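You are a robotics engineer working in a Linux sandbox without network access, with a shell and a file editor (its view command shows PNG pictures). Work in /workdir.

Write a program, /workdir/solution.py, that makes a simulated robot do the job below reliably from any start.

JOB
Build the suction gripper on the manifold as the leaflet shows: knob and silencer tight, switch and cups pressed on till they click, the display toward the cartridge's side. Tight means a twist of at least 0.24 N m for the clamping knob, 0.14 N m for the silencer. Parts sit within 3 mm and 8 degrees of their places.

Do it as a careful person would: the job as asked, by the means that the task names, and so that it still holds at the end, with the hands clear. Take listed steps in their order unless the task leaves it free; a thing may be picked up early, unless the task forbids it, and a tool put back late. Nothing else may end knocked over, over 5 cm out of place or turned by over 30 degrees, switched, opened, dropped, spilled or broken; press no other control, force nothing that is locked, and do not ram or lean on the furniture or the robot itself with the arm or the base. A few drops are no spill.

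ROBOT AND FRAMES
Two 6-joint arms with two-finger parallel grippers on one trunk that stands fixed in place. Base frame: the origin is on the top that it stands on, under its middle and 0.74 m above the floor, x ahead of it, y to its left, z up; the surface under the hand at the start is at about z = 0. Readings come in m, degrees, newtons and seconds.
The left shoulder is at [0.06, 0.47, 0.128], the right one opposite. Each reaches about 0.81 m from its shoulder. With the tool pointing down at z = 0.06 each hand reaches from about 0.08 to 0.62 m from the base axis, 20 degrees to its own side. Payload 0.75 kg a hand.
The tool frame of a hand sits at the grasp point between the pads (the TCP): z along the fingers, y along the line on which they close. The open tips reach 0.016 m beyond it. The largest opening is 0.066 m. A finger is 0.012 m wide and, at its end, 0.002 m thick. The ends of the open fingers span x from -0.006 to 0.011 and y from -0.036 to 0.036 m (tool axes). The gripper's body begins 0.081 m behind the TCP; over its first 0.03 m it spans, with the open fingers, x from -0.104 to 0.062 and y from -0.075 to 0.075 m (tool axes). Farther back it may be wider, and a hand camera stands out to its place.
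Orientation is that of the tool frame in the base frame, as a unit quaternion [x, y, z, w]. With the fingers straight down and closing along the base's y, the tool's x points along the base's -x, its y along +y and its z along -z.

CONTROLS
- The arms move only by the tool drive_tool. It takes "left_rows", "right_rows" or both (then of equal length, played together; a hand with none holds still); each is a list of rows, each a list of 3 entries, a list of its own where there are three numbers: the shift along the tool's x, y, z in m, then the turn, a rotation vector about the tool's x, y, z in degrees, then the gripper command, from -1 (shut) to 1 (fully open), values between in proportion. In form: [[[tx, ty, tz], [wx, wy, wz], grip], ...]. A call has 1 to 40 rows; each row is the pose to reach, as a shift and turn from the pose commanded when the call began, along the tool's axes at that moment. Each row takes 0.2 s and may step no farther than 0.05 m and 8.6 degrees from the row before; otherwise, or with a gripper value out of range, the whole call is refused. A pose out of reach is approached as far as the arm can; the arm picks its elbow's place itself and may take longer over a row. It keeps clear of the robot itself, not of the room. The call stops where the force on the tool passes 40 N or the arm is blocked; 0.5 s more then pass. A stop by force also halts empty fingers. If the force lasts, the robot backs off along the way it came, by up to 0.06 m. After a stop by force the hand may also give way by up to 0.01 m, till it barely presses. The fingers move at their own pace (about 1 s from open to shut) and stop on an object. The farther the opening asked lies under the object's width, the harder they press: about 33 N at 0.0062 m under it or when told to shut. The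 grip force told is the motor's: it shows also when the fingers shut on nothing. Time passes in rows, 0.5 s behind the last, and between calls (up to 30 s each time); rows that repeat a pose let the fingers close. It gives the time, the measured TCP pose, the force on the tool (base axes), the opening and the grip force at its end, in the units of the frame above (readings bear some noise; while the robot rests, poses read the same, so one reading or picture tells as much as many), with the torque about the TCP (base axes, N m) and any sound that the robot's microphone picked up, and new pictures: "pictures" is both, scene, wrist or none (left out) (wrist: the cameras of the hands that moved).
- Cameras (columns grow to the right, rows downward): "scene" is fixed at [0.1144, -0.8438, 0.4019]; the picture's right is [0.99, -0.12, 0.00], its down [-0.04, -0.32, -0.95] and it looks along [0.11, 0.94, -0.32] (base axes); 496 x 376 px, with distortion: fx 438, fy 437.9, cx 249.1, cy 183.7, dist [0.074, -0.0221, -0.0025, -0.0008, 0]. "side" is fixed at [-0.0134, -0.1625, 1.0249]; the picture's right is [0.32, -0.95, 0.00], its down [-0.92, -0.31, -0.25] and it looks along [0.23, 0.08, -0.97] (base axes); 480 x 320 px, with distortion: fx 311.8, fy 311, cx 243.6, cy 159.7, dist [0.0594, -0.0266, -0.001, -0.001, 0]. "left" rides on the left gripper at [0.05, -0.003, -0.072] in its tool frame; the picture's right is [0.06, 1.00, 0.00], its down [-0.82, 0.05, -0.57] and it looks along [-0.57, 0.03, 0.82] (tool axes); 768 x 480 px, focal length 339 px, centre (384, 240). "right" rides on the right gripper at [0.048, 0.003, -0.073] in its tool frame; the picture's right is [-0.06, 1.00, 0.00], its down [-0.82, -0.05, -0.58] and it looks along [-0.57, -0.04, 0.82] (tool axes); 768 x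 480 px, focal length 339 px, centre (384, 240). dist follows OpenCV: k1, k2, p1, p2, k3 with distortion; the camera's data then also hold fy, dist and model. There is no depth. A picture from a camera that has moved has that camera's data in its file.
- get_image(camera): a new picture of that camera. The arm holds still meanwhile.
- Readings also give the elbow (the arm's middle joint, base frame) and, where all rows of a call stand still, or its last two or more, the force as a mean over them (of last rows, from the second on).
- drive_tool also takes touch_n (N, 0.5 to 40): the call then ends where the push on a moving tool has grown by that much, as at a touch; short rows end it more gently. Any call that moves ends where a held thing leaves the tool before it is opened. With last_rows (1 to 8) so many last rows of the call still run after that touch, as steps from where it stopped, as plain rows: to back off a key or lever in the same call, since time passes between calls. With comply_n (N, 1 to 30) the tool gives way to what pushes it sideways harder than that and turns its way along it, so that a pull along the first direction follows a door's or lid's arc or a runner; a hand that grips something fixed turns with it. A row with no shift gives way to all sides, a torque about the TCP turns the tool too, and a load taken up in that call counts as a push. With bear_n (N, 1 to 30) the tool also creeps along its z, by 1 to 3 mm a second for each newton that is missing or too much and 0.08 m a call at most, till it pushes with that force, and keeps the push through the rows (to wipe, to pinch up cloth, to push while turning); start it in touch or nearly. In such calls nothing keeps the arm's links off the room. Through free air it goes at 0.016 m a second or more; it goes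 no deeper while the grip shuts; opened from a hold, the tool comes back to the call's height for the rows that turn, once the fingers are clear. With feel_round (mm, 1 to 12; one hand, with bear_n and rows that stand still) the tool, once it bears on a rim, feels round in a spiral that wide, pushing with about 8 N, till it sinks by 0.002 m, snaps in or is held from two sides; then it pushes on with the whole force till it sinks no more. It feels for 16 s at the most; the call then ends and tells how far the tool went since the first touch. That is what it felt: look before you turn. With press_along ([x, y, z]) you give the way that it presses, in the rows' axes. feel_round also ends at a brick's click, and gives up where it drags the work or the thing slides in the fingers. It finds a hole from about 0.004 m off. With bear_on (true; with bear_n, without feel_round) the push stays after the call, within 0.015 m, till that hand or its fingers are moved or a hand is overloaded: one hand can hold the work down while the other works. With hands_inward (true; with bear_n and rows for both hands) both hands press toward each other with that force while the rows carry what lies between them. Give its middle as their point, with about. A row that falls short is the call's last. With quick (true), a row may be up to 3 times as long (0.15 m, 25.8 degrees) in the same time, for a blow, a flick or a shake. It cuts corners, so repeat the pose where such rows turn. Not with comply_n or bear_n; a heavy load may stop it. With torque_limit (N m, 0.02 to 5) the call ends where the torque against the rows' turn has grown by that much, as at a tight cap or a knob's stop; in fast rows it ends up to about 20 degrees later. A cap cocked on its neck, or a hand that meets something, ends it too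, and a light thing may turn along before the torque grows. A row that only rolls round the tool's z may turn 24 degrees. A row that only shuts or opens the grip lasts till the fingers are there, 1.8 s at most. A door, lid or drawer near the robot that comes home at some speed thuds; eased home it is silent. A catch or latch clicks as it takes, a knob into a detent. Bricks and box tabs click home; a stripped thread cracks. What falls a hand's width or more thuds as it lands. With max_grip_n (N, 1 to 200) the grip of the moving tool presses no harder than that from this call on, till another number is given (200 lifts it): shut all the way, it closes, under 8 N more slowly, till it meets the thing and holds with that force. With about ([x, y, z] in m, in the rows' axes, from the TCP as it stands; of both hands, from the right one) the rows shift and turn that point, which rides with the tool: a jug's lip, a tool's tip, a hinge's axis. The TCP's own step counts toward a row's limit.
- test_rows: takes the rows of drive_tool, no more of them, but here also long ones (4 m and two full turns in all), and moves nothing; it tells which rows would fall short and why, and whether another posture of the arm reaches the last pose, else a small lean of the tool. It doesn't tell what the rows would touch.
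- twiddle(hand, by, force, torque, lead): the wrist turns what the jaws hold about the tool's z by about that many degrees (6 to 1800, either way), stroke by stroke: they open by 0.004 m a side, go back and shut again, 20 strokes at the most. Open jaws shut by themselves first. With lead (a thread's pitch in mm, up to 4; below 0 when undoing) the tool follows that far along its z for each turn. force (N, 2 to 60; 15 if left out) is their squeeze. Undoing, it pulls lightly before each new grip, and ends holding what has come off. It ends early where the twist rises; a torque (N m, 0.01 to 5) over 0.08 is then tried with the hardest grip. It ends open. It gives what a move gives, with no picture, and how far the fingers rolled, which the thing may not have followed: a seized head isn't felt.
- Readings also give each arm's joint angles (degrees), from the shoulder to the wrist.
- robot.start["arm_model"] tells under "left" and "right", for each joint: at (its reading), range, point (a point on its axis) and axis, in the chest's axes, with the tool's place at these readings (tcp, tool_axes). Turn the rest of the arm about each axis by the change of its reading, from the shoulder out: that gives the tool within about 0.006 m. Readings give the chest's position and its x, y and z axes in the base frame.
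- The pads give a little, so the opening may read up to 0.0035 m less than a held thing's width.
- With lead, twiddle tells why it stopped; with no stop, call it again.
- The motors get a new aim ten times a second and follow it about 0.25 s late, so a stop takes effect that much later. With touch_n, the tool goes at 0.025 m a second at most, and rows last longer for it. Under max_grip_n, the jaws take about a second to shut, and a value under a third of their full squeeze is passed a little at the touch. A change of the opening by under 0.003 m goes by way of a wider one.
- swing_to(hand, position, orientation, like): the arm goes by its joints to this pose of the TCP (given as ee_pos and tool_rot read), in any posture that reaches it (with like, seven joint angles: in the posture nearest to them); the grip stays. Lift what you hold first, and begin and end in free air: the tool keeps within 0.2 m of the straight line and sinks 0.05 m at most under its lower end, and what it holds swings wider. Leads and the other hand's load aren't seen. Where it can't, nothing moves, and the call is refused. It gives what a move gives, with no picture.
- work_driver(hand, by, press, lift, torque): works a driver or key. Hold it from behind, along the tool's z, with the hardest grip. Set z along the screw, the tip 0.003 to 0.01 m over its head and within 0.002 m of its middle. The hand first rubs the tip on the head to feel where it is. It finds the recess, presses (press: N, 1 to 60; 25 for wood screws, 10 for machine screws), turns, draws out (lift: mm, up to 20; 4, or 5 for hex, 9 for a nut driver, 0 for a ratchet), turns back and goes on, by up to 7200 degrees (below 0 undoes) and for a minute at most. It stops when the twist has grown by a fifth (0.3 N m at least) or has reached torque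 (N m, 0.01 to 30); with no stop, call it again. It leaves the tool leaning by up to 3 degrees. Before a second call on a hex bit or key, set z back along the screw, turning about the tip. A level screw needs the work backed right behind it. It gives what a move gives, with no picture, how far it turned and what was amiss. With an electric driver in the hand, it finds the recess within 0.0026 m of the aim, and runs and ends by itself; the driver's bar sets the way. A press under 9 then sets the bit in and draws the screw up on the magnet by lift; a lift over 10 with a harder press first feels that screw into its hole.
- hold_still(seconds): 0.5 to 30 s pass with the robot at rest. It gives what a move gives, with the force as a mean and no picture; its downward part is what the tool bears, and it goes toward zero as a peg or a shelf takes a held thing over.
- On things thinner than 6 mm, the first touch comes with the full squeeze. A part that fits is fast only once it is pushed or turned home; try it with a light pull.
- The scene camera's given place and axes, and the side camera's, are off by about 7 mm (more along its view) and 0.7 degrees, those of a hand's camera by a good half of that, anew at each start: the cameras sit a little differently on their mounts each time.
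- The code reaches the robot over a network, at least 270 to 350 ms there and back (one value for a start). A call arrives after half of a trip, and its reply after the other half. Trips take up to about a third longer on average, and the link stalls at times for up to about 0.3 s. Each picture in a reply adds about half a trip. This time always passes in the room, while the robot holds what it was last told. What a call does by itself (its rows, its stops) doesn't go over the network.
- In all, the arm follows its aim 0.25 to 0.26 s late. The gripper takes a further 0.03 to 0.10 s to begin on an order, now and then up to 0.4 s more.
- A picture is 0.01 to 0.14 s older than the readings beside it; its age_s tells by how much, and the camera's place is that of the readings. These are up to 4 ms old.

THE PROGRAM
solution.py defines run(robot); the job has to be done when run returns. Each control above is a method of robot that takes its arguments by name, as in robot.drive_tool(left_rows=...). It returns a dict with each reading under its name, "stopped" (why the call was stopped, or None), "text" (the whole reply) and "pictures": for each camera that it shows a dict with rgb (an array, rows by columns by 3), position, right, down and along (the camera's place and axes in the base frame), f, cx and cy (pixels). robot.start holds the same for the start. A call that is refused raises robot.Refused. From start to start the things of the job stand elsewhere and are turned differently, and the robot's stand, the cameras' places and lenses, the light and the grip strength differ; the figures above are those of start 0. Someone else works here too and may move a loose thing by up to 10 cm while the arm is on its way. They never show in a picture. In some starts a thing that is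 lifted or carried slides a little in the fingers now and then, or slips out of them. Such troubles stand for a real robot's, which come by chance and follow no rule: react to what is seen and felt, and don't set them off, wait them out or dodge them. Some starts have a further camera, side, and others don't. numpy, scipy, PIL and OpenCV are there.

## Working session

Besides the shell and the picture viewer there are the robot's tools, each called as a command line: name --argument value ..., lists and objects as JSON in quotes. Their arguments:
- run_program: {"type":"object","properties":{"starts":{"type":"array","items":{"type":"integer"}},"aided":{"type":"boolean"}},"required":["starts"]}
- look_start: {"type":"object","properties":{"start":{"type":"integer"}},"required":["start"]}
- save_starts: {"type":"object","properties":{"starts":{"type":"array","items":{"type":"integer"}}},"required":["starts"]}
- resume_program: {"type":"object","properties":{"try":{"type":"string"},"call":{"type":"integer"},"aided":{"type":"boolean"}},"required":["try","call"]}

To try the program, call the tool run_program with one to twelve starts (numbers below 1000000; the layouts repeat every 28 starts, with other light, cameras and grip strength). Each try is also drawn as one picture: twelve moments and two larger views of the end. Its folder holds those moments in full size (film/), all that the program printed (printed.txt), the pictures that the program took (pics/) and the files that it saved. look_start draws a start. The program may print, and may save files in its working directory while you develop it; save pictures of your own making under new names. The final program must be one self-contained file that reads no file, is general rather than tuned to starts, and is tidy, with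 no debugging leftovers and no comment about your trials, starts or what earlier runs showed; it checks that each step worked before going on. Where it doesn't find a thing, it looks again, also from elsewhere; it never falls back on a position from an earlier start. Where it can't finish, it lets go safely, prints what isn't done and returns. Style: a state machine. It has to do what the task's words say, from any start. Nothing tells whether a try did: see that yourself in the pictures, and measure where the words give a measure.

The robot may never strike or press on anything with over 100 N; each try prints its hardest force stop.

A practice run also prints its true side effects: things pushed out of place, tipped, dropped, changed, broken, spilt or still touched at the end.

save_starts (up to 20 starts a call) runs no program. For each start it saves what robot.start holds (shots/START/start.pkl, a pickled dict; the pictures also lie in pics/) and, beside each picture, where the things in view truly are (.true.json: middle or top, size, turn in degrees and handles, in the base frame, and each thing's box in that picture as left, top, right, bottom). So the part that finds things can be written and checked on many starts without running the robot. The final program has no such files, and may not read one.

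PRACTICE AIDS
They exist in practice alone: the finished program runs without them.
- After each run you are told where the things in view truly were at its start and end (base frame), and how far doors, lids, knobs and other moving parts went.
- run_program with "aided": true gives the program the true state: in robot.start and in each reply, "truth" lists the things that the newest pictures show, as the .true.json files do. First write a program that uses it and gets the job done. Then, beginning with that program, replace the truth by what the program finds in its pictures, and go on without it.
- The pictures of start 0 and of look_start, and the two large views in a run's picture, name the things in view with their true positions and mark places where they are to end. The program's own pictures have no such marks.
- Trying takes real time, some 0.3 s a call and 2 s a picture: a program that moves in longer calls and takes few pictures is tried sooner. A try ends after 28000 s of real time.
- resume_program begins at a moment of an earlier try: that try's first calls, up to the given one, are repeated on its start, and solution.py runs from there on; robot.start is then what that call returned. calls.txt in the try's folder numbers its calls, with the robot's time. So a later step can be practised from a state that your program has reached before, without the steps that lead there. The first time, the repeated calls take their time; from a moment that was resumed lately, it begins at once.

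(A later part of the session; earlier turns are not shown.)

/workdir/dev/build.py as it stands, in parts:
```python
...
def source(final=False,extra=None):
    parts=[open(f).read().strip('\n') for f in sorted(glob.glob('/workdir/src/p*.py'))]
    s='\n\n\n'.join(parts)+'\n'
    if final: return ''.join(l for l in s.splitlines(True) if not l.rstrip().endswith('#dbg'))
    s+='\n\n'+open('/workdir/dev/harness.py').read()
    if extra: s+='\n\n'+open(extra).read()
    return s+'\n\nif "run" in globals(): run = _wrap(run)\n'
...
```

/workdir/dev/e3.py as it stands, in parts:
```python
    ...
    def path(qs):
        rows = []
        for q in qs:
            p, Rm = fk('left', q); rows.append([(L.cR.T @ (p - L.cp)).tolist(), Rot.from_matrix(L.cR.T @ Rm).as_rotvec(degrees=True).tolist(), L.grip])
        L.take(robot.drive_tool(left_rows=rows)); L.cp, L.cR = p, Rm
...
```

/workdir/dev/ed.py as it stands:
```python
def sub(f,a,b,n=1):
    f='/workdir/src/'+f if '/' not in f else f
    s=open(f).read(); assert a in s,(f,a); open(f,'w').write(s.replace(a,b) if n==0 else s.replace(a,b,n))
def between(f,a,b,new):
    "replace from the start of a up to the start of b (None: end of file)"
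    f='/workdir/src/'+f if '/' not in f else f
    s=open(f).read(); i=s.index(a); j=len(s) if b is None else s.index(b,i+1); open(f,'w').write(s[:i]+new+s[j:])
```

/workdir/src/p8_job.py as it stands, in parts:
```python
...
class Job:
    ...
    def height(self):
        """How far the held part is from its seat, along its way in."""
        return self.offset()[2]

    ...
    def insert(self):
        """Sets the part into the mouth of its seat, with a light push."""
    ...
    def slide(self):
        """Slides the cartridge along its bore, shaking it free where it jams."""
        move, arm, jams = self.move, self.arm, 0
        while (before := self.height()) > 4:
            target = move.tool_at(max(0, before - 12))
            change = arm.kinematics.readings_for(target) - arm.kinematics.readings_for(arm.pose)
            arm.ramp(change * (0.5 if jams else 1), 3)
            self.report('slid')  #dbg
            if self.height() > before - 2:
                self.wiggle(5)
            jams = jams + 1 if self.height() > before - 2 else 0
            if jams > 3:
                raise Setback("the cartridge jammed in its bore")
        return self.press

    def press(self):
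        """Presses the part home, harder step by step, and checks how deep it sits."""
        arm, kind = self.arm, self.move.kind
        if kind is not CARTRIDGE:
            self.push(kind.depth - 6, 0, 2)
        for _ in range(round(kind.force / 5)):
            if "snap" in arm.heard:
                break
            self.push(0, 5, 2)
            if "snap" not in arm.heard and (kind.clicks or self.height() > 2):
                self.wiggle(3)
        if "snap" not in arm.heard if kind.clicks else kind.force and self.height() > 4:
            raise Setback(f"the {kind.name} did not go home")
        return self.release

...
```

run_program --starts '[281,284,291]' --aided true

```text
start 281: the program ran to its end; ended at 1636 s after 838 calls; force stops 0; side effects: none; picture: runs/043_start281/film.png
truly, at the start (base frame, m): ejector cartridge middle [0.122, 0.206, 0.01], turned 25.0 degrees; cross plate middle [0.4, 0.314, 0.006], turned 94.0 degrees; spring plunger middle [0.254, -0.039, 0.025], turned -171.0 degrees; spring plunger middle [0.467, 0.181, 0.025], turned 133.0 degrees; spring plunger middle [0.455, 0.009, 0.025], turned 122.0 degrees; spring plunger middle [0.412, -0.037, 0.025], turned -85.0 degrees; clamping knob middle [0.161, -0.13, 0.014], turned -98.0 degrees; silencer middle [0.483, 0.057, 0.033], turned 71.0 degrees; vacuum switch middle [0.303, 0.07, 0.012], turned 21.0 degrees; suction cup middle [0.193, -0.301, 0.013], turned 148.0 degrees; suction cup middle [0.392, 0.139, 0.013], turned 148.0 degrees; suction cup middle [0.138, 0.074, 0.013], turned 74.0 degrees; suction cup middle [0.462, -0.128, 0.013], turned -5.0 degrees; plunger holder middle [0.34, -0.19, 0.008], turned -90.0 degrees; fittings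 holder middle [0.24, 0.285, 0.012], turned -90.0 degrees; leaflet middle [0.616, 0.05, 0.133], turned -89.0 degrees
truly, at the end (base frame, m): ejector cartridge middle [0.359, 0.05, 0.039], turned -90.0 degrees; cross plate middle [0.38, 0.05, 0.064], turned 45.0 degrees; spring plunger middle [0.428, 0.098, 0.082], turned -157.0 degrees; spring plunger middle [0.428, 0.002, 0.082], turned 165.0 degrees; spring plunger middle [0.332, 0.002, 0.082], turned 110.0 degrees; spring plunger middle [0.332, 0.099, 0.082], turned -114.0 degrees; clamping knob middle [0.38, 0.05, 0.084], turned -90.0 degrees; silencer middle [0.38, -0.003, 0.083], turned 58.0 degrees; vacuum switch middle [0.38, 0.103, 0.071], turned -91.0 degrees; suction cup middle [0.332, 0.099, 0.112], turned -107.0 degrees; suction cup middle [0.428, 0.098, 0.112], turned -167.0 degrees; suction cup middle [0.332, 0.002, 0.112], turned -84.0 degrees; suction cup middle [0.428, 0.002, 0.112], turned -4.0 degrees; fittings holder middle [0.24, 0.285, 0.012], turned -90.0 degrees; plunger holder middle [0.34, -0.19, 0.008], turned -90.0 degrees
Setback: the plunger slipped out of the fingers.
Setback: the knob sits beside its thread.
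Setback: stopped in row 11 (left hand): the held thing left the tool; the commanded pose is now the measured one.

start 284: the program ran to its end; ended at 1400 s after 717 calls; force stops 0; side effects: none; picture: runs/043_start284/film.png
truly, at the start (base frame, m): ejector cartridge middle [0.28, 0.152, 0.01], turned 102.0 degrees; cross plate middle [0.301, 0.327, 0.006], turned -87.0 degrees; spring plunger middle [0.163, -0.084, 0.025], turned 118.0 degrees; spring plunger middle [0.105, 0.086, 0.025], turned 12.0 degrees; spring plunger middle [0.053, -0.148, 0.025], turned 55.0 degrees; spring plunger middle [0.313, -0.347, 0.025], turned 112.0 degrees; clamping knob middle [0.022, -0.219, 0.014], turned 19.0 degrees; silencer middle [0.047, 0.143, 0.033], turned 18.0 degrees; vacuum switch middle [0.007, 0.283, 0.022], turned 94.0 degrees; suction cup middle [0.2, 0.14, 0.013], turned 132.0 degrees; suction cup middle [0.106, 0.144, 0.013], turned 162.0 degrees; suction cup middle [0.213, 0.022, 0.013], turned 83.0 degrees; suction cup middle [0.372, -0.154, 0.013], turned -92.0 degrees; plunger holder middle [0.24, -0.19, 0.008], turned -90.0 degrees; leaflet middle [0.556, 0.07, 0.133], turned -87.0 degrees; fittings holder middle [0.14, 0.285, 0.012], turned -90.0 degrees
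truly, at the end (base frame, m): ejector cartridge middle [0.26, 0.05, 0.039], turned -90.0 degrees; cross plate middle [0.28, 0.05, 0.064], turned -135.0 degrees; spring plunger middle [0.328, 0.099, 0.082], turned 162.0 degrees; spring plunger middle [0.232, 0.099, 0.082], turned 36.0 degrees; spring plunger middle [0.328, 0.002, 0.082], turned -6.0 degrees; spring plunger middle [0.232, 0.003, 0.082], turned 111.0 degrees; clamping knob middle [0.28, 0.05, 0.084], turned -26.0 degrees; silencer middle [0.28, -0.003, 0.083], turned 62.0 degrees; vacuum switch middle [0.28, 0.103, 0.071], turned -91.0 degrees; suction cup middle [0.328, 0.099, 0.112], turned 133.0 degrees; suction cup middle [0.232, 0.099, 0.112], turned 176.0 degrees; suction cup middle [0.328, 0.002, 0.112], turned 125.0 degrees; suction cup middle [0.232, 0.003, 0.112], turned -93.0 degrees; fittings holder middle [0.14, 0.285, 0.012], turned -90.0 degrees; plunger holder middle [0.24, -0.19, 0.008], turned -90.0 degrees
Setback: the cup is not where it was.

start 291: the program ran to its end; ended at 1332 s after 684 calls; force stops 0; side effects: none; picture: runs/043_start291/film.png
truly, at the start (base frame, m): ejector cartridge middle [0.301, 0.135, 0.01], turned -76.0 degrees; cross plate middle [0.384, 0.251, 0.006], turned -3.0 degrees; spring plunger middle [0.229, -0.237, 0.025], turned 0.0 degrees; spring plunger middle [0.431, -0.085, 0.025], turned 88.0 degrees; spring plunger middle [0.31, -0.334, 0.025], turned 17.0 degrees; spring plunger middle [0.359, -0.065, 0.025], turned 80.0 degrees; clamping knob middle [0.412, -0.154, 0.014], turned -117.0 degrees; silencer middle [0.333, 0.389, 0.033], turned -7.0 degrees; vacuum switch middle [0.176, 0.07, 0.022], turned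 -73.0 degrees; suction cup middle [0.208, 0.01, 0.013], turned 167.0 degrees; suction cup middle [0.291, -0.004, 0.013], turned -165.0 degrees; suction cup middle [0.102, 0.022, 0.013], turned -120.0 degrees; suction cup middle [0.224, -0.154, 0.013], turned -175.0 degrees; plunger holder middle [0.34, -0.19, 0.008], turned -90.0 degrees; fittings holder middle [0.24, 0.285, 0.012], turned -90.0 degrees; leaflet middle [0.602, 0.146, 0.133], turned -96.0 degrees
truly, at the end (base frame, m): ejector cartridge middle [0.36, 0.05, 0.039], turned -90.0 degrees; cross plate middle [0.38, 0.05, 0.064], turned -45.0 degrees; spring plunger middle [0.428, 0.002, 0.082], turned -44.0 degrees; spring plunger middle [0.332, 0.002, 0.082], turned 72.0 degrees; spring plunger middle [0.332, 0.098, 0.082], turned 49.0 degrees; spring plunger middle [0.428, 0.098, 0.082], turned 50.0 degrees; clamping knob middle [0.38, 0.05, 0.084], turned -82.0 degrees; silencer middle [0.38, -0.003, 0.083], turned -52.0 degrees; vacuum switch middle [0.38, 0.103, 0.071], turned -90.0 degrees; suction cup middle [0.428, 0.098, 0.112], turned -163.0 degrees; suction cup middle [0.332, 0.098, 0.112], turned 166.0 degrees; suction cup middle [0.332, 0.002, 0.112], turned -16.0 degrees; suction cup middle [0.428, 0.002, 0.112], turned 170.0 degrees; fittings holder middle [0.24, 0.285, 0.012], turned -90.0 degrees; plunger holder middle [0.34, -0.19, 0.008], turned -90.0 degrees; leaflet middle [0.602, 0.146, 0.133], turned -96.0 degrees
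```

```bash
cd /workdir; ls runs/042_start284/pics/*.png | sed 's/.*\///' | sort -n | awk -F_ '$1>120 && $1<300' | tr '\n' ' '; echo; grep -A75 "PLAN cartridge.*seat 0" runs/043_start284/dbg.txt | grep -v steer | cut -c1-170 | head -50; grep TIGHT runs/043_*/dbg.txt | cut -c1-200; ls runs/042_start281/pics/*.png | sed 's/.*\///' | sort -n | awk -F_ '$1>620' | tr '\n' ' '
```

```text
123_right.png 125_right.png 131_right.png 133_right.png 136_right.png 138_right.png 141_right.png 143_right.png 145_right.png 148_right.png 155_left.png 157_left.png 159_left.png 161_left.png 164_left.png 166_left.png 168_left.png 171_left.png 177_right.png 180_right.png 182_right.png 186_right.png 189_right.png 199_right.png 205_left.png 209_left.png 213_left.png 216_left.png 221_left.png 224_left.png 249_left.png 251_left.png 272_left.png 276_left.png 
[162 386s] PLAN cartridge left seat 0 cost 7.05 [-45.    55.     2.33   4.72] from [281.22 149.5    9.66] to [297.91  47.76  39.3 ]
[162 386s] STATE reach cartridge
[168 403s] sight cartridge 0.83 0.76 96 [3.43 1.14 0.  ] [-3.08 -1.06 -0.63  0.01 -0.05 -0.03]
[171 408s] sight cartridge 0.83 0.75 91 [ 0.   -0.87  0.  ] [ 0.3  -0.38  0.42 -0.01  0.05 -0.  ]
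[171 408s] STATE grasp cartridge
[173 411s] sight cartridge 0.78 0.75 78 [0. 0. 0.] [ 0.03  0.13  0.26 -0.02  0.1  -0.08]
[175 414s] gripped 20.3 22.0
[176 415s] held 0.66 58 [-3.21 -0.13 -0.83  0.   -0.16 -0.12] open 20.3
[176 415s]   truth cartridge [-1.1  0.3  0.5] yaw 103.0 tilt 12 mine 86.29
[176 415s] STATE carry cartridge
[179 426s] STATE align cartridge
[180 427s] held 0.73 55 [ 1.43 -0.02 -1.62 -0.02  0.03 -0.02] open 20.3
[180 427s]   truth cartridge [ 2.7 -0.6 -0.3] yaw -90.0 tilt 9 mine 89.95
[180 427s] base 0.75 63 [-0.59 -0.33  0.01 -0.08 -0.19 -0.01] [0.75 0.75 0.76 0.74 0.68]
[184 433s] held 0.71 58 [ 0.36 -0.12 -0.44 -0.06 -0.09 -0.32] open 20.3
[184 433s]   truth cartridge [ 3.5 -0.4 -0.7] yaw -90.0 tilt 9 mine 90.53
[184 433s] base 0.86 50 [-0.67  0.3   0.   -0.12 -0.19  0.06] [0.86 0.84 0.84 0.81 0.78]
[193 443s] aligned [-0.25  0.48 52.28  0.66 -0.32 -0.21] F [-0.4  1.8 -0.4] open 20.3
[193 443s] STATE insert cartridge
[194 445s] pushed 8.3 2.0 [-0.33 -1.22 50.35  0.84  0.2   0.84] F [-4.6 -0.7 -1.3] open 20.3
[195 448s] wiggled [ 0.88 -0.3  42.07  1.16  0.29  0.96] F [ 0.5 -3.3 -4. ] open 20.3
[195 448s] STATE slide cartridge
[196 449s] slid [ 0.84 -0.34 31.82  0.54  0.06  0.32] F [-0.3 -4.9 -2.3] open 20.3
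[197 451s] slid [ 0.58 -0.34 19.4  -0.13 -0.05  0.4 ] F [ 0.2 -5.  -2. ] open 20.3
[198 452s] slid [ 0.92 -0.93 11.36 -0.92 -0.09 -0.43] F [-1.3 -2.1 -1.5] open 20.3
[199 454s] slid [ 1.41 -0.84  3.2  -0.24  0.12  0.33] F [-2.9  2.3 -1.7] open 20.3
[199 454s] STATE press cartridge
[200 455s] pushed 0.0 5.0 [ 1.51 -0.79  3.1  -0.03  0.12  0.42] F [-4.6  5.4 -3. ] open 20.3
[201 458s] wiggled [ 1.54 -0.9   3.1  -0.03  0.26  0.42] F [-3.4  2.6 -4.6] open 20.3
[202 459s] pushed 0.0 5.0 [ 1.72 -0.83  3.08  0.02  0.11  0.31] F [-5.2  1.4 -4.6] open 20.3
[203 462s] wiggled [ 1.83 -1.01  3.08 -0.03  0.01  0.42] F [-4.8  0.  -4.6] open 20.3
[203 462s] STATE release cartridge
[204 464s] eased [ 1.51 -0.78  3.28 -0.2   0.11  0.23] F [ 1.3 -1.3 -2.2] open 20.3
[205 465s] let go [ 1.93 -0.76  3.08 -0.09  0.01  0.27] F [-0.3 -0.1 -1.6] open 36.5
[206 467s] STATE check cartridge
[208 470s] in seat cartridge 0.69 34 [-1.9  -0.07  0.19  0.    0.01  0.08]
[208 470s] TRUTH cartridge [-0.   0.  -0.3] yaw -90.0 tilt 11 mine 90.0
[208 470s] STATE choose cartridge
[208 470s] PLAN cross plate left seat 0 cost 1.9 [ 7.5  11.    0.56  1.34] from [304.95 323.83   4.66] to [279.91  47.94  58.  ]
[208 470s] STATE reach cross plate
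[212 480s] sight cross plate 0.72 0.9 202 [0. 0. 0.] [-0.04  0.25  1.   -0.05  0.03 -0.09]
[215 485s] sight cross plate 0.71 0.89 214 [0. 0. 0.] [ 0.09  0.16 -0.06  0.02 -0.03  0.03]
[215 485s] STATE grasp cross plate
[217 488s] sight cross plate 0.72 0.82 216 [0. 0. 0.] [-0.    0.06 -0.12 -0.   -0.04  0.02]
[219 491s] gripped 19.4 20.0
[220 492s] held 0.9 205 [-0.42 -0.14 -1.23  0.28 -0.06 -0.42] open 19.4
[220 492s]   truth cross plate [-1.2 -0.3  0.2] yaw -86.0 tilt 0 mine 0.37
[220 492s] STATE carry cross plate
[222 498s] STATE align cross plate
[223 500s] held 0.9 205 [ 0.01  0.03 -0.06  0.14 -0.35  0.07] open 19.4
runs/043_start281/dbg.txt:[360 741s] TIGHT knob [0.   0.   0.16 0.18 0.26 0.32 0.37 0.46] 1536.1
runs/043_start281/dbg.txt:[464 945s] TIGHT silencer [0.   0.   0.13 0.24 0.25 0.26 0.27 0.27 0.5 ] 1542.88
runs/043_start284/dbg.txt:[303 667s] TIGHT knob [0.   0.   0.13 0.24 0.29 0.33 0.43 0.53] 1544.83
runs/043_start284/dbg.txt:[392 840s] TIGHT silencer [0.   0.   0.17 0.25 0.23 0.24 0.25 0.28 0.27 0.45] 1542.83
runs/043_start291/dbg.txt:[299 635s] TIGHT knob [0.   0.   0.13 0.23 0.32 0.39 0.46] 1529.41
runs/043_start291/dbg.txt:[375 795s] TIGHT silencer [0.   0.   0.19 0.23 0.24 0.25 0.31 0.24 0.29 0.35] 1533.18
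621_left.png 624_left.png 626_left.png 637_left.png 642_right.png 645_right.png 647_right.png 651_right.png 654_right.png 656_right.png 670_right.png 675_left.png 678_left.png 680_left.png 684_left.png 687_left.png 689_left.png 708_left.png 713_right.png 716_right.png 718_right.png 722_right.png 726_right.png 728_right.png 749_right.png 754_left.png 757_left.png 759_left.png 762_left.png 765_left.png 767_left.png 783_left.png 788_right.png 791_right.png 793_right.png 796_right.png 799_right.png 803_right.png 807_right.png 815_right.png 819_right.png 822_right.png 824_right.png 827_right.png 830_right.png 832_right.png 842_right.png 844_right.png 846_right.png 848_right.png 
```

```bash
cd /workdir && ls runs/042_start284/pics/*.png | sed 's/.*\///' | sort -n | awk -F_ '$1>240 && $1<400' | tr '\n' ' '; python3 - <<'EOF'
import cv2,numpy as np,glob
def row(run,ns,box):
    T=[]
    for n in ns:
        f=glob.glob(f'/workdir/runs/{run}/pics/{n}_*.png')[0]; x,y,w=box
        im=cv2.resize(cv2.imread(f)[y:y+w,x:x+w],(270,270),interpolation=cv2.INTER_CUBIC); cv2.putText(im,str(n),(4,16),0,.55,(0,0,255),2); T.append(im)
    return np.hstack(T)
cv2.imwrite('/workdir/v/a.png',np.vstack([row('042_start281',[793,796,799,803,807],(294,130,180)),row('042_start284',[216,221,224,249,251],(274,140,220))]))
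EOF
```

```text
249_left.png 251_left.png 272_left.png 276_left.png 302_left.png 304_left.png 322_left.png 326_left.png 330_left.png 332_left.png 335_left.png 338_left.png 342_left.png 353_left.png 358_right.png 361_right.png 363_right.png 366_right.png 369_right.png 372_right.png 
```

View /workdir/v/a.png

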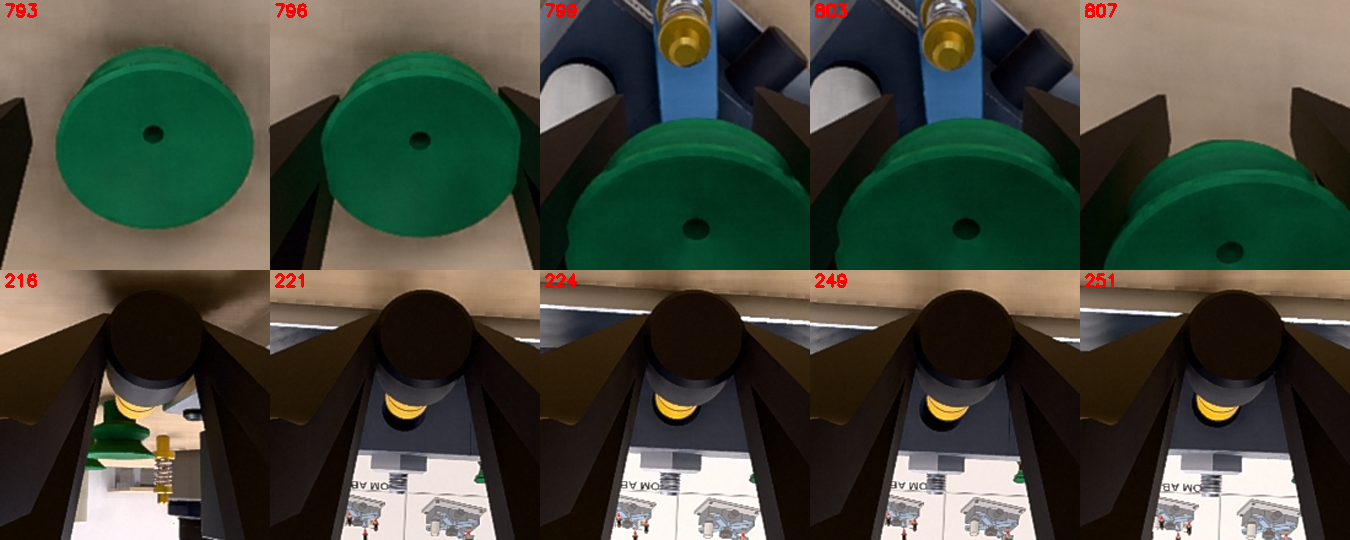

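```bash
cd /workdir && cat > /tmp/e.py <<'EOF'
import sys; sys.path.insert(0,'/workdir/dev')
from ed import *
sub('p8_job.py','''        """Slides the cartridge along its bore, shaking it free where it jams."""
''','''        """Slides the cartridge along its bore, shaking it free where it jams.

        Its depth is known only roughly while it is held, so a firm stop near the end is the end.
        """
''')
sub('p8_job.py','while (before := self.height()) > 4:','while (before := self.height()) > 4 + 1.5 * jams:')
sub('p8_job.py','''        if "snap" not in arm.heard if kind.clicks else kind.force and self.height() > 4:
''','''        stands_out = kind.force and self.height() > max(4, kind.depth / 5)
        if "snap" not in arm.heard if kind.clicks else stands_out:
''')
EOF
python3 /tmp/e.py; python3 dev/build.py final && awk 'length>100' solution.py; cp solution.py snap/final044.py; cp -r src snap/src044
```

```text
2033 lines
```

run_program --starts '[292,293,294,295,296,297,298,299,300,301,302,303]'

```text
start 292: the program ran to its end; ended at 1376 s after 776 calls; force stops 0; side effects: none; picture: runs/044_start292/film.png
truly, at the start (base frame, m): ejector cartridge middle [0.386, 0.273, 0.01], turned -163.0 degrees; cross plate middle [0.412, 0.202, 0.006], turned 60.0 degrees; spring plunger middle [0.435, -0.033, 0.025], turned 156.0 degrees; spring plunger middle [0.165, 0.08, 0.025], turned -149.0 degrees; spring plunger middle [0.279, 0.008, 0.025], turned -102.0 degrees; spring plunger middle [0.242, -0.138, 0.025], turned 143.0 degrees; clamping knob middle [0.159, 0.015, 0.014], turned 154.0 degrees; silencer middle [0.195, 0.374, 0.033], turned 155.0 degrees; vacuum switch middle [0.255, 0.073, 0.022], turned 147.0 degrees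; suction cup middle [0.311, -0.1, 0.013], turned -49.0 degrees; suction cup middle [0.438, -0.122, 0.013], turned -172.0 degrees; suction cup middle [0.071, -0.182, 0.013], turned 51.0 degrees; suction cup middle [0.357, -0.422, 0.013], turned 7.0 degrees; plunger holder middle [0.34, -0.24, 0.008], turned -90.0 degrees; fittings holder middle [0.24, 0.235, 0.012], turned -90.0 degrees; leaflet middle [0.643, 0.057, 0.133], turned -89.0 degrees
truly, at the end (base frame, m): ejector cartridge middle [0.36, 0.0, 0.039], turned 90.0 degrees; cross plate middle [0.38, 0.0, 0.064], turned 45.0 degrees; spring plunger middle [0.428, -0.048, 0.082], turned -176.0 degrees; spring plunger middle [0.332, -0.048, 0.082], turned 166.0 degrees; spring plunger middle [0.428, 0.048, 0.082], turned -87.0 degrees; spring plunger middle [0.332, 0.048, 0.082], turned 142.0 degrees; clamping knob middle [0.38, 0.0, 0.084], turned 124.0 degrees; silencer middle [0.38, -0.053, 0.083], turned 63.0 degrees; vacuum switch middle [0.38, 0.053, 0.071], turned -90.0 degrees; suction cup middle [0.428, 0.048, 0.112], turned -49.0 degrees; suction cup middle [0.332, -0.048, 0.112], turned 173.0 degrees; suction cup middle [0.428, -0.048, 0.112], turned 5.0 degrees; suction cup middle [0.332, 0.048, 0.112], turned 51.0 degrees; plunger holder middle [0.34, -0.24, 0.008], turned -90.0 degrees; fittings holder middle [0.24, 0.235, 0.012], turned -90.0 degrees
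Setback: the switch did not find its way in.
Setback: the switch did not find its way in.

start 293: the program ran to its end; ended at 1472 s after 836 calls; force stops 0; side effects: none; picture: runs/044_start293/film.png
truly, at the start (base frame, m): ejector cartridge middle [0.254, -0.137, 0.01], turned 178.0 degrees; cross plate middle [0.494, 0.17, 0.006], turned 95.0 degrees; spring plunger middle [0.204, -0.066, 0.025], turned -51.0 degrees; spring plunger middle [0.222, 0.042, 0.025], turned -168.0 degrees; spring plunger middle [0.178, -0.219, 0.025], turned -109.0 degrees; spring plunger middle [0.504, -0.075, 0.025], turned 112.0 degrees; clamping knob middle [0.345, -0.016, 0.014], turned 176.0 degrees; silencer middle [0.283, 0.032, 0.033], turned 13.0 degrees; vacuum switch middle [0.196, -0.005, 0.022], turned -158.0 degrees; suction cup middle [0.329, -0.157, 0.013], turned -179.0 degrees; suction cup middle [0.1, -0.312, 0.013], turned 116.0 degrees; suction cup middle [0.296, -0.407, 0.013], turned 6.0 degrees; suction cup middle [0.495, -0.27, 0.013], turned -59.0 degrees; plunger holder middle [0.39, -0.24, 0.008], turned -90.0 degrees; fittings holder middle [0.29, 0.235, 0.012], turned -90.0 degrees; leaflet middle [0.71, -0.023, 0.133], turned -92.0 degrees
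truly, at the end (base frame, m): ejector cartridge middle [0.41, 0.0, 0.039], turned -90.0 degrees; cross plate middle [0.43, 0.0, 0.064], turned 45.0 degrees; spring plunger middle [0.382, -0.048, 0.082], turned -96.0 degrees; spring plunger middle [0.382, 0.048, 0.082], turned -141.0 degrees; spring plunger middle [0.478, -0.047, 0.082], turned -139.0 degrees; spring plunger middle [0.478, 0.048, 0.082], turned -158.0 degrees; clamping knob middle [0.43, 0.0, 0.084], turned -134.0 degrees; silencer middle [0.43, -0.053, 0.083], turned -3.0 degrees; vacuum switch middle [0.43, 0.053, 0.071], turned -90.0 degrees; suction cup middle [0.478, -0.047, 0.112], turned -179.0 degrees; suction cup middle [0.382, -0.048, 0.112], turned 12.0 degrees; suction cup middle [0.382, 0.048, 0.112], turned 79.0 degrees; suction cup middle [0.478, 0.048, 0.112], turned -58.0 degrees; plunger holder middle [0.39, -0.24, 0.008], turned -90.0 degrees; fittings holder middle [0.29, 0.235, 0.012], turned -90.0 degrees
Setback: the switch did not find its way in.
Setback: the switch did not find its way in.
Setback: the plunger did not find its way in.

start 294: the program ran to its end; ended at 1270 s after 666 calls; force stops 0; side effects: none; picture: runs/044_start294/film.png
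truly, at the start (base frame, m): ejector cartridge middle [0.319, 0.305, 0.01], turned 177.0 degrees; cross plate middle [0.417, 0.342, 0.006], turned 113.0 degrees; spring plunger middle [0.255, -0.256, 0.025], turned 17.0 degrees; spring plunger middle [0.265, -0.143, 0.025], turned -69.0 degrees; spring plunger middle [0.417, -0.172, 0.025], turned 19.0 degrees; spring plunger middle [0.21, -0.078, 0.025], turned -179.0 degrees; clamping knob middle [0.181, 0.044, 0.014], turned -23.0 degrees; silencer middle [0.283, 0.152, 0.033], turned 52.0 degrees; vacuum switch middle [0.276, 0.06, 0.022], turned 44.0 degrees; suction cup middle [0.45, 0.003, 0.013], turned 73.0 degrees; suction cup middle [0.148, -0.159, 0.013], turned 91.0 degrees; suction cup middle [0.507, -0.076, 0.013], turned 117.0 degrees; suction cup middle [0.21, -0.169, 0.013], turned 115.0 degrees; plunger holder middle [0.34, -0.09, 0.008], turned -90.0 degrees; fittings holder middle [0.24, 0.385, 0.012], turned -90.0 degrees; leaflet middle [0.655, 0.118, 0.133], turned -92.0 degrees
truly, at the end (base frame, m): ejector cartridge middle [0.36, 0.15, 0.039], turned 90.0 degrees; cross plate middle [0.38, 0.15, 0.064], turned 45.0 degrees; spring plunger middle [0.332, 0.102, 0.082], turned 16.0 degrees; spring plunger middle [0.428, 0.102, 0.082], turned 7.0 degrees; spring plunger middle [0.332, 0.199, 0.082], turned 64.0 degrees; spring plunger middle [0.429, 0.198, 0.082], turned -134.0 degrees; clamping knob middle [0.38, 0.15, 0.084], turned -7.0 degrees; silencer middle [0.38, 0.097, 0.083], turned 53.0 degrees; vacuum switch middle [0.38, 0.203, 0.071], turned -91.0 degrees; suction cup middle [0.429, 0.198, 0.112], turned 117.0 degrees; suction cup middle [0.428, 0.102, 0.112], turned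 151.0 degrees; suction cup middle [0.332, 0.102, 0.112], turned 115.0 degrees; suction cup middle [0.332, 0.199, 0.112], turned 145.0 degrees; fittings holder middle [0.24, 0.385, 0.012], turned -90.0 degrees; plunger holder middle [0.34, -0.09, 0.008], turned -90.0 degrees

start 295: the program ran to its end; ended at 1314 s after 679 calls; force stops 0; side effects: none; picture: runs/044_start295/film.png
truly, at the start (base frame, m): ejector cartridge middle [0.484, 0.219, 0.01], turned -116.0 degrees; cross plate middle [0.422, 0.385, 0.006], turned 179.0 degrees; spring plunger middle [0.381, 0.278, 0.025], turned -151.0 degrees; spring plunger middle [0.134, -0.203, 0.025], turned 27.0 degrees; spring plunger middle [0.241, -0.137, 0.025], turned 33.0 degrees; spring plunger middle [0.247, 0.074, 0.025], turned -171.0 degrees; clamping knob middle [0.447, 0.028, 0.014], turned -89.0 degrees; silencer middle [0.256, 0.204, 0.033], turned 64.0 degrees; vacuum switch middle [0.33, 0.034, 0.022], turned 165.0 degrees; suction cup middle [0.425, -0.173, 0.013], turned 34.0 degrees; suction cup middle [0.127, 0.161, 0.013], turned -52.0 degrees; suction cup middle [0.336, -0.229, 0.013], turned -22.0 degrees; suction cup middle [0.1, -0.025, 0.013], turned -176.0 degrees; plunger holder middle [0.34, -0.09, 0.008], turned -90.0 degrees; fittings holder middle [0.24, 0.385, 0.012], turned -90.0 degrees; leaflet middle [0.648, 0.166, 0.133], turned -92.0 degrees
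truly, at the end (base frame, m): ejector cartridge middle [0.36, 0.15, 0.039], turned -90.0 degrees; cross plate middle [0.38, 0.15, 0.064], turned 135.0 degrees; spring plunger middle [0.428, 0.101, 0.082], turned -136.0 degrees; spring plunger middle [0.331, 0.102, 0.082], turned -15.0 degrees; spring plunger middle [0.332, 0.198, 0.082], turned 62.0 degrees; spring plunger middle [0.428, 0.197, 0.082], turned -126.0 degrees; clamping knob middle [0.38, 0.15, 0.084], turned -103.0 degrees; silencer middle [0.38, 0.097, 0.083], turned 64.0 degrees; vacuum switch middle [0.38, 0.203, 0.071], turned -90.0 degrees; suction cup middle [0.332, 0.198, 0.112], turned 32.0 degrees; suction cup middle [0.428, 0.197, 0.112], turned -7.0 degrees; suction cup middle [0.331, 0.102, 0.112], turned -36.0 degrees; suction cup middle [0.428, 0.101, 0.112], turned -26.0 degrees; fittings holder middle [0.24, 0.385, 0.012], turned -90.0 degrees; leaflet middle [0.648, 0.166, 0.133], turned -92.0 degrees; plunger holder middle [0.34, -0.09, 0.008], turned -90.0 degrees

start 296: the program ran to its end; ended at 1196 s after 603 calls; force stops 0; side effects: none; picture: runs/044_start296/film.png
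truly, at the start (base frame, m): ejector cartridge middle [0.244, 0.251, 0.01], turned -144.0 degrees; cross plate middle [0.45, 0.185, 0.006], turned 87.0 degrees; spring plunger middle [0.267, -0.391, 0.025], turned 90.0 degrees; spring plunger middle [0.153, -0.125, 0.025], turned -48.0 degrees; spring plunger middle [0.538, 0.001, 0.025], turned -159.0 degrees; spring plunger middle [0.223, -0.148, 0.025], turned -75.0 degrees; clamping knob middle [0.168, -0.241, 0.014], turned 74.0 degrees; silencer middle [0.204, -0.004, 0.033], turned 137.0 degrees; vacuum switch middle [0.249, -0.062, 0.022], turned -109.0 degrees; suction cup middle [0.517, -0.151, 0.013], turned 104.0 degrees; suction cup middle [0.225, -0.347, 0.013], turned 102.0 degrees; suction cup middle [0.381, -0.493, 0.013], turned 84.0 degrees; suction cup middle [0.302, -0.2, 0.013], turned 102.0 degrees; plunger holder middle [0.39, -0.34, 0.008], turned -90.0 degrees; fittings holder middle [0.29, 0.135, 0.012], turned -90.0 degrees; leaflet middle [0.682, -0.11, 0.133], turned -93.0 degrees
truly, at the end (base frame, m): ejector cartridge middle [0.41, -0.1, 0.039], turned -90.0 degrees; cross plate middle [0.43, -0.1, 0.064], turned -135.0 degrees; spring plunger middle [0.478, -0.148, 0.082], turned 106.0 degrees; spring plunger middle [0.382, -0.052, 0.082], turned -78.0 degrees; spring plunger middle [0.382, -0.148, 0.082], turned -176.0 degrees; spring plunger middle [0.478, -0.052, 0.082], turned -89.0 degrees; clamping knob middle [0.43, -0.1, 0.084], turned 46.0 degrees; silencer middle [0.43, -0.153, 0.083], turned 107.0 degrees; vacuum switch middle [0.43, -0.047, 0.071], turned -90.0 degrees; suction cup middle [0.478, -0.052, 0.112], turned 150.0 degrees; suction cup middle [0.382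, -0.148, 0.112], turned 178.0 degrees; suction cup middle [0.382, -0.052, 0.112], turned 129.0 degrees; suction cup middle [0.478, -0.148, 0.112], turned 88.0 degrees; plunger holder middle [0.39, -0.34, 0.008], turned -90.0 degrees; fittings holder middle [0.29, 0.135, 0.012], turned -90.0 degrees

start 297: the program ran to its end; ended at 1280 s after 679 calls; force stops 0; side effects: none; picture: runs/044_start297/film.png
truly, at the start (base frame, m): ejector cartridge middle [0.395, 0.213, 0.022], turned -117.0 degrees; cross plate middle [0.421, 0.214, 0.006], turned 92.0 degrees; spring plunger middle [0.399, -0.126, 0.025], turned 115.0 degrees; spring plunger middle [0.48, 0.088, 0.025], turned -5.0 degrees; spring plunger middle [0.261, -0.013, 0.025], turned 171.0 degrees; spring plunger middle [0.233, -0.322, 0.025], turned 101.0 degrees; clamping knob middle [0.411, -0.391, 0.014], turned 41.0 degrees; silencer middle [0.309, 0.075, 0.033], turned 166.0 degrees; vacuum switch middle [0.246, 0.123, 0.022], turned 170.0 degrees; suction cup middle [0.482, -0.097, 0.013], turned -17.0 degrees; suction cup middle [0.217, -0.095, 0.013], turned 176.0 degrees; suction cup middle [0.113, 0.0, 0.013], turned -160.0 degrees; suction cup middle [0.228, -0.25, 0.013], turned 78.0 degrees; fittings holder middle [0.24, 0.235, 0.012], turned -90.0 degrees; plunger holder middle [0.34, -0.24, 0.008], turned -90.0 degrees; leaflet middle [0.643, -0.004, 0.133], turned -94.0 degrees
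truly, at the end (base frame, m): ejector cartridge middle [0.36, 0.0, 0.039], turned -90.0 degrees; cross plate middle [0.38, 0.0, 0.064], turned 45.0 degrees; spring plunger middle [0.428, -0.048, 0.082], turned 100.0 degrees; spring plunger middle [0.332, 0.048, 0.082], turned -21.0 degrees; spring plunger middle [0.428, 0.048, 0.082], turned -144.0 degrees; spring plunger middle [0.332, -0.048, 0.082], turned 57.0 degrees; clamping knob middle [0.38, 0.0, 0.084], turned 73.0 degrees; silencer middle [0.38, -0.053, 0.083], turned 123.0 degrees; vacuum switch middle [0.38, 0.053, 0.071], turned -90.0 degrees; suction cup middle [0.332, 0.048, 0.112], turned -46.0 degrees; suction cup middle [0.428, 0.048, 0.112], turned -152.0 degrees; suction cup middle [0.332, -0.048, 0.112], turned 81.0 degrees; suction cup middle [0.428, -0.048, 0.112], turned 78.0 degrees; plunger holder middle [0.34, -0.24, 0.008], turned -90.0 degrees; fittings holder middle [0.24, 0.235, 0.012], turned -90.0 degrees

start 298: the program ran to its end; ended at 1245 s after 663 calls; force stops 0; side effects: none; picture: runs/044_start298/film.png
truly, at the start (base frame, m): ejector cartridge middle [0.339, 0.352, 0.015], turned -103.0 degrees; cross plate middle [0.382, 0.402, 0.006], turned 91.0 degrees; spring plunger middle [0.259, -0.065, 0.025], turned -109.0 degrees; spring plunger middle [0.461, 0.014, 0.025], turned -24.0 degrees; spring plunger middle [0.397, -0.102, 0.025], turned -8.0 degrees; spring plunger middle [0.332, 0.043, 0.025], turned 167.0 degrees; clamping knob middle [0.454, 0.15, 0.014], turned -102.0 degrees; silencer middle [0.126, 0.227, 0.033], turned -144.0 degrees; vacuum switch middle [0.403, 0.249, 0.022], turned 159.0 degrees; suction cup middle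 [0.23, 0.261, 0.013], turned 140.0 degrees; suction cup middle [0.127, -0.116, 0.013], turned -145.0 degrees; suction cup middle [0.223, -0.305, 0.013], turned 130.0 degrees; suction cup middle [0.222, -0.015, 0.013], turned 5.0 degrees; plunger holder middle [0.34, -0.09, 0.008], turned -90.0 degrees; fittings holder middle [0.24, 0.385, 0.012], turned -90.0 degrees; leaflet middle [0.608, 0.228, 0.133], turned -95.0 degrees
truly, at the end (base frame, m): ejector cartridge middle [0.36, 0.15, 0.039], turned -90.0 degrees; cross plate middle [0.38, 0.15, 0.064], turned 45.0 degrees; spring plunger middle [0.429, 0.198, 0.082], turned -66.0 degrees; spring plunger middle [0.332, 0.102, 0.082], turned -29.0 degrees; spring plunger middle [0.333, 0.199, 0.082], turned 6.0 degrees; spring plunger middle [0.428, 0.102, 0.082], turned -135.0 degrees; clamping knob middle [0.38, 0.15, 0.084], turned 17.0 degrees; silencer middle [0.38, 0.097, 0.083], turned -130.0 degrees; vacuum switch middle [0.38, 0.203, 0.071], turned -90.0 degrees; suction cup middle [0.428, 0.102, 0.112], turned 168.0 degrees; suction cup middle [0.429, 0.198, 0.112], turned -86.0 degrees; suction cup middle [0.332, 0.102, 0.112], turned -141.0 degrees; suction cup middle [0.333, 0.199, 0.112], turned 32.0 degrees; fittings holder middle [0.24, 0.385, 0.012], turned -90.0 degrees; leaflet middle [0.608, 0.228, 0.133], turned -95.0 degrees; plunger holder middle [0.34, -0.09, 0.008], turned -90.0 degrees

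start 299: the program ran to its end; ended at 1659 s after 872 calls; force stops 2, the hardest at 46 N; side effects: none; picture: runs/044_start299/film.png
truly, at the start (base frame, m): ejector cartridge middle [0.217, 0.275, 0.024], turned -53.0 degrees; cross plate middle [0.4, 0.257, 0.006], turned -74.0 degrees; spring plunger middle [0.448, -0.342, 0.025], turned -180.0 degrees; spring plunger middle [0.286, -0.03, 0.025], turned 138.0 degrees; spring plunger middle [0.412, -0.273, 0.008], turned -89.0 degrees; spring plunger middle [0.524, 0.046, 0.008], turned 34.0 degrees; clamping knob middle [0.344, -0.05, 0.014], turned 157.0 degrees; silencer middle [0.467, 0.12, 0.012], turned 104.0 degrees; vacuum switch middle [0.28, 0.42, 0.022], turned 137.0 degrees; suction cup middle [0.449, -0.013, 0.013], turned 104.0 degrees; suction cup middle [0.27, 0.058, 0.013], turned 129.0 degrees; suction cup middle [0.252, -0.194, 0.013], turned -168.0 degrees; suction cup middle [0.199, -0.257, 0.013], turned 155.0 degrees; plunger holder middle [0.355, -0.197, 0.008], turned -95.0 degrees; fittings holder middle [0.231, 0.285, 0.012], turned -89.0 degrees; leaflet middle [0.639, 0.12, 0.133], turned -89.0 degrees
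truly, at the end (base frame, m): ejector cartridge middle [0.36, 0.05, 0.039], turned -90.0 degrees; cross plate middle [0.38, 0.05, 0.064], turned -45.0 degrees; spring plunger middle [0.332, 0.098, 0.082], turned -104.0 degrees; spring plunger middle [0.429, 0.098, 0.082], turned 93.0 degrees; spring plunger middle [0.428, 0.002, 0.082], turned -39.0 degrees; spring plunger middle [0.332, 0.002, 0.082], turned 110.0 degrees; clamping knob middle [0.38, 0.05, 0.084], turned 165.0 degrees; silencer middle [0.38, -0.003, 0.083], turned -41.0 degrees; vacuum switch middle [0.38, 0.103, 0.071], turned -91.0 degrees; suction cup middle [0.428, 0.002, 0.112], turned 149.0 degrees; suction cup middle [0.429, 0.098, 0.112], turned 145.0 degrees; suction cup middle [0.332, 0.098, 0.112], turned 176.0 degrees; suction cup middle [0.332, 0.002, 0.112], turned 139.0 degrees; fittings holder middle [0.234, 0.28, 0.012], turned -87.0 degrees; plunger holder middle [0.355, -0.197, 0.008], turned -95.0 degrees
Setback: stopped in row 1 (left hand): the force on the tool passed its limit at 46 N (the readings are from after the stop); the commanded pose is now the measured one.
Setback: stopped in row 3 (left hand): the force on the tool passed its limit at 40 N (the readings are from after the stop); the commanded pose is now the measured one.
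Setback: stopped in row 11 (right hand): the held thing left the tool; the commanded pose is now the measured one.
Setback: the plunger is not where it was.

start 300: the program ran to its end; ended at 1472 s after 827 calls; force stops 0; side effects: none; picture: runs/044_start300/film.png
truly, at the start (base frame, m): ejector cartridge middle [0.191, 0.32, 0.01], turned 170.0 degrees; cross plate middle [0.416, 0.292, 0.006], turned 166.0 degrees; spring plunger middle [0.503, -0.131, 0.025], turned 160.0 degrees; spring plunger middle [0.446, -0.201, 0.025], turned 96.0 degrees; spring plunger middle [0.316, 0.026, 0.025], turned -93.0 degrees; spring plunger middle [0.36, -0.4, 0.025], turned 141.0 degrees; clamping knob middle [0.272, -0.239, 0.014], turned 173.0 degrees; silencer middle [0.304, -0.091, 0.033], turned 70.0 degrees; vacuum switch middle [0.409, 0.159, 0.022], turned -164.0 degrees; suction cup middle [0.299, -0.018, 0.013], turned 3.0 degrees; suction cup middle [0.371, -0.112, 0.013], turned -104.0 degrees; suction cup middle [0.224, -0.385, 0.013], turned -24.0 degrees; suction cup middle [0.606, -0.219, 0.013], turned -77.0 degrees; plunger holder middle [0.39, -0.24, 0.008], turned -90.0 degrees; fittings holder middle [0.253, 0.236, 0.012], turned -89.0 degrees; leaflet middle [0.669, 0.046, 0.133], turned -93.0 degrees
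truly, at the end (base frame, m): ejector cartridge middle [0.41, 0.0, 0.039], turned -90.0 degrees; cross plate middle [0.43, 0.0, 0.064], turned 137.0 degrees; spring plunger middle [0.38, 0.047, 0.082], turned -171.0 degrees; spring plunger middle [0.384, -0.05, 0.082], turned 98.0 degrees; spring plunger middle [0.476, 0.05, 0.082], turned -60.0 degrees; spring plunger middle [0.48, -0.046, 0.082], turned 143.0 degrees; clamping knob middle [0.43, 0.0, 0.084], turned 144.0 degrees; silencer middle [0.43, -0.053, 0.083], turned 55.0 degrees; vacuum switch middle [0.43, 0.053, 0.071], turned -90.0 degrees; suction cup middle [0.476, 0.05, 0.112], turned 53.0 degrees; suction cup middle [0.48, -0.046, 0.112], turned -146.0 degrees; suction cup middle [0.38, 0.047, 0.112], turned -111.0 degrees; suction cup middle [0.384, -0.05, 0.112], turned -89.0 degrees; plunger holder middle [0.39, -0.24, 0.008], turned -90.0 degrees; fittings holder middle [0.253, 0.236, 0.012], turned -89.0 degrees

start 301: the program ran to its end; ended at 1344 s after 744 calls; force stops 0; side effects: none; picture: runs/044_start301/film.png
truly, at the start (base frame, m): ejector cartridge middle [0.421, 0.279, 0.01], turned 120.0 degrees; cross plate middle [0.5, 0.343, 0.006], turned 8.0 degrees; spring plunger middle [0.368, 0.189, 0.025], turned 88.0 degrees; spring plunger middle [0.278, -0.262, 0.025], turned 85.0 degrees; spring plunger middle [0.488, 0.126, 0.025], turned -42.0 degrees; spring plunger middle [0.343, 0.12, 0.025], turned -55.0 degrees; clamping knob middle [0.26, 0.202, 0.014], turned 72.0 degrees; silencer middle [0.379, -0.015, 0.033], turned -22.0 degrees; vacuum switch middle [0.204, 0.181, 0.022], turned 49.0 degrees; suction cup middle [0.52, 0.005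, 0.013], turned -153.0 degrees; suction cup middle [0.271, 0.076, 0.013], turned 120.0 degrees; suction cup middle [0.144, 0.003, 0.013], turned -110.0 degrees; suction cup middle [0.146, -0.124, 0.013], turned 31.0 degrees; plunger holder middle [0.39, -0.14, 0.008], turned -90.0 degrees; fittings holder middle [0.29, 0.335, 0.012], turned -90.0 degrees; leaflet middle [0.697, 0.01, 0.133], turned -85.0 degrees
truly, at the end (base frame, m): ejector cartridge middle [0.409, 0.1, 0.039], turned -90.0 degrees; cross plate middle [0.43, 0.1, 0.064], turned -45.0 degrees; spring plunger middle [0.477, 0.052, 0.082], turned 133.0 degrees; spring plunger middle [0.381, 0.053, 0.082], turned 66.0 degrees; spring plunger middle [0.478, 0.148, 0.082], turned -71.0 degrees; spring plunger middle [0.382, 0.149, 0.082], turned -39.0 degrees; clamping knob middle [0.43, 0.1, 0.084], turned 27.0 degrees; silencer middle [0.43, 0.047, 0.083], turned -21.0 degrees; vacuum switch middle [0.43, 0.153, 0.071], turned -90.0 degrees; suction cup middle [0.381, 0.053, 0.112], turned 177.0 degrees; suction cup middle [0.478, 0.148, 0.112], turned 149.0 degrees; suction cup middle [0.382, 0.149, 0.112], turned -65.0 degrees; suction cup middle [0.477, 0.052, 0.112], turned 91.0 degrees; fittings holder middle [0.29, 0.335, 0.012], turned -90.0 degrees; plunger holder middle [0.39, -0.14, 0.008], turned -90.0 degrees
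Setback: stopped in row 8 (left hand): the held thing left the tool; the commanded pose is now the measured one.

start 302: the program ran to its end; ended at 1553 s after 790 calls; force stops 0; side effects: none; picture: runs/044_start302/film.png
truly, at the start (base frame, m): ejector cartridge middle [0.326, -0.014, 0.01], turned -64.0 degrees; cross plate middle [0.346, 0.455, 0.006], turned 86.0 degrees; spring plunger middle [0.318, -0.259, 0.025], turned -172.0 degrees; spring plunger middle [0.096, -0.354, 0.025], turned 49.0 degrees; spring plunger middle [0.391, 0.101, 0.025], turned -114.0 degrees; spring plunger middle [0.403, 0.003, 0.025], turned -21.0 degrees; clamping knob middle [0.397, 0.219, 0.014], turned 134.0 degrees; silencer middle [0.31, 0.293, 0.033], turned 155.0 degrees; vacuum switch middle [0.189, 0.474, 0.022], turned -152.0 degrees; suction cup middle [0.094, 0.176, 0.013], turned 150.0 degrees; suction cup middle [0.228, -0.069, 0.013], turned -138.0 degrees; suction cup middle [0.177, 0.166, 0.013], turned 24.0 degrees; suction cup middle [0.104, -0.098, 0.013], turned -37.0 degrees; fittings holder middle [0.19, 0.335, 0.012], turned -90.0 degrees; leaflet middle [0.578, 0.033, 0.133], turned -80.0 degrees; plunger holder middle [0.29, -0.14, 0.008], turned -90.0 degrees
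truly, at the end (base frame, m): ejector cartridge middle [0.31, 0.1, 0.039], turned -90.0 degrees; cross plate middle [0.33, 0.1, 0.064], turned 45.0 degrees; spring plunger middle [0.282, 0.148, 0.082], turned -113.0 degrees; spring plunger middle [0.282, 0.052, 0.082], turned 123.0 degrees; spring plunger middle [0.379, 0.148, 0.082], turned -146.0 degrees; spring plunger middle [0.378, 0.052, 0.082], turned 39.0 degrees; clamping knob middle [0.33, 0.1, 0.084], turned 141.0 degrees; silencer middle [0.33, 0.047, 0.083], turned 28.0 degrees; vacuum switch middle [0.33, 0.153, 0.071], turned -90.0 degrees; suction cup middle [0.379, 0.148, 0.112], turned -167.0 degrees; suction cup middle [0.282, 0.148, 0.112], turned -154.0 degrees; suction cup middle [0.378, 0.052, 0.112], turned 65.0 degrees; suction cup middle [0.282, 0.052, 0.112], turned 53.0 degrees; fittings holder middle [0.19, 0.335, 0.012], turned -90.0 degrees; plunger holder middle [0.29, -0.14, 0.008], turned -90.0 degrees
Setback: the knob did not get tight.
Setback: the switch did not find its way in.
Setback: the switch did not find its way in.
Setback: the cup is not where it was.

start 303: the program ran to its end; ended at 1392 s after 710 calls; force stops 0; side effects: none; picture: runs/044_start303/film.png
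truly, at the start (base frame, m): ejector cartridge middle [0.261, 0.229, 0.01], turned -20.0 degrees; cross plate middle [0.299, 0.367, 0.006], turned 92.0 degrees; spring plunger middle [0.172, -0.304, 0.025], turned 89.0 degrees; spring plunger middle [0.269, -0.058, 0.025], turned -28.0 degrees; spring plunger middle [0.116, -0.021, 0.025], turned -65.0 degrees; spring plunger middle [0.327, -0.219, 0.025], turned -165.0 degrees; clamping knob middle [0.187, 0.014, 0.014], turned 102.0 degrees; silencer middle [-0.037, 0.203, 0.033], turned -56.0 degrees; vacuum switch middle [0.158, 0.074, 0.022], turned -143.0 degrees; suction cup middle [0.154, -0.25, 0.013], turned -149.0 degrees; suction cup middle [0.077, -0.153, 0.013], turned -30.0 degrees; suction cup middle [0.384, -0.145, 0.013], turned -125.0 degrees; suction cup middle [0.166, -0.181, 0.013], turned -154.0 degrees; leaflet middle [0.544, 0.15, 0.133], turned -95.0 degrees; plunger holder middle [0.24, -0.19, 0.008], turned -90.0 degrees; fittings holder middle [0.14, 0.285, 0.012], turned -90.0 degrees
truly, at the end (base frame, m): ejector cartridge middle [0.26, 0.05, 0.039], turned -90.0 degrees; cross plate middle [0.28, 0.051, 0.064], turned 45.0 degrees; spring plunger middle [0.232, 0.099, 0.082], turned -167.0 degrees; spring plunger middle [0.328, 0.098, 0.082], turned 2.0 degrees; spring plunger middle [0.232, 0.003, 0.082], turned -19.0 degrees; spring plunger middle [0.328, 0.002, 0.082], turned 180.0 degrees; clamping knob middle [0.28, 0.05, 0.084], turned 61.0 degrees; silencer middle [0.28, -0.003, 0.083], turned -26.0 degrees; vacuum switch middle [0.28, 0.103, 0.071], turned -90.0 degrees; suction cup middle [0.328, 0.002, 0.112], turned -180.0 degrees; suction cup middle [0.328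, 0.098, 0.112], turned 29.0 degrees; suction cup middle [0.232, 0.003, 0.112], turned -126.0 degrees; suction cup middle [0.232, 0.099, 0.112], turned -159.0 degrees; fittings holder middle [0.14, 0.285, 0.012], turned -90.0 degrees; plunger holder middle [0.24, -0.19, 0.008], turned -90.0 degrees; leaflet middle [0.544, 0.15, 0.133], turned -95.0 degrees
Setback: the cup is not where it was.
```

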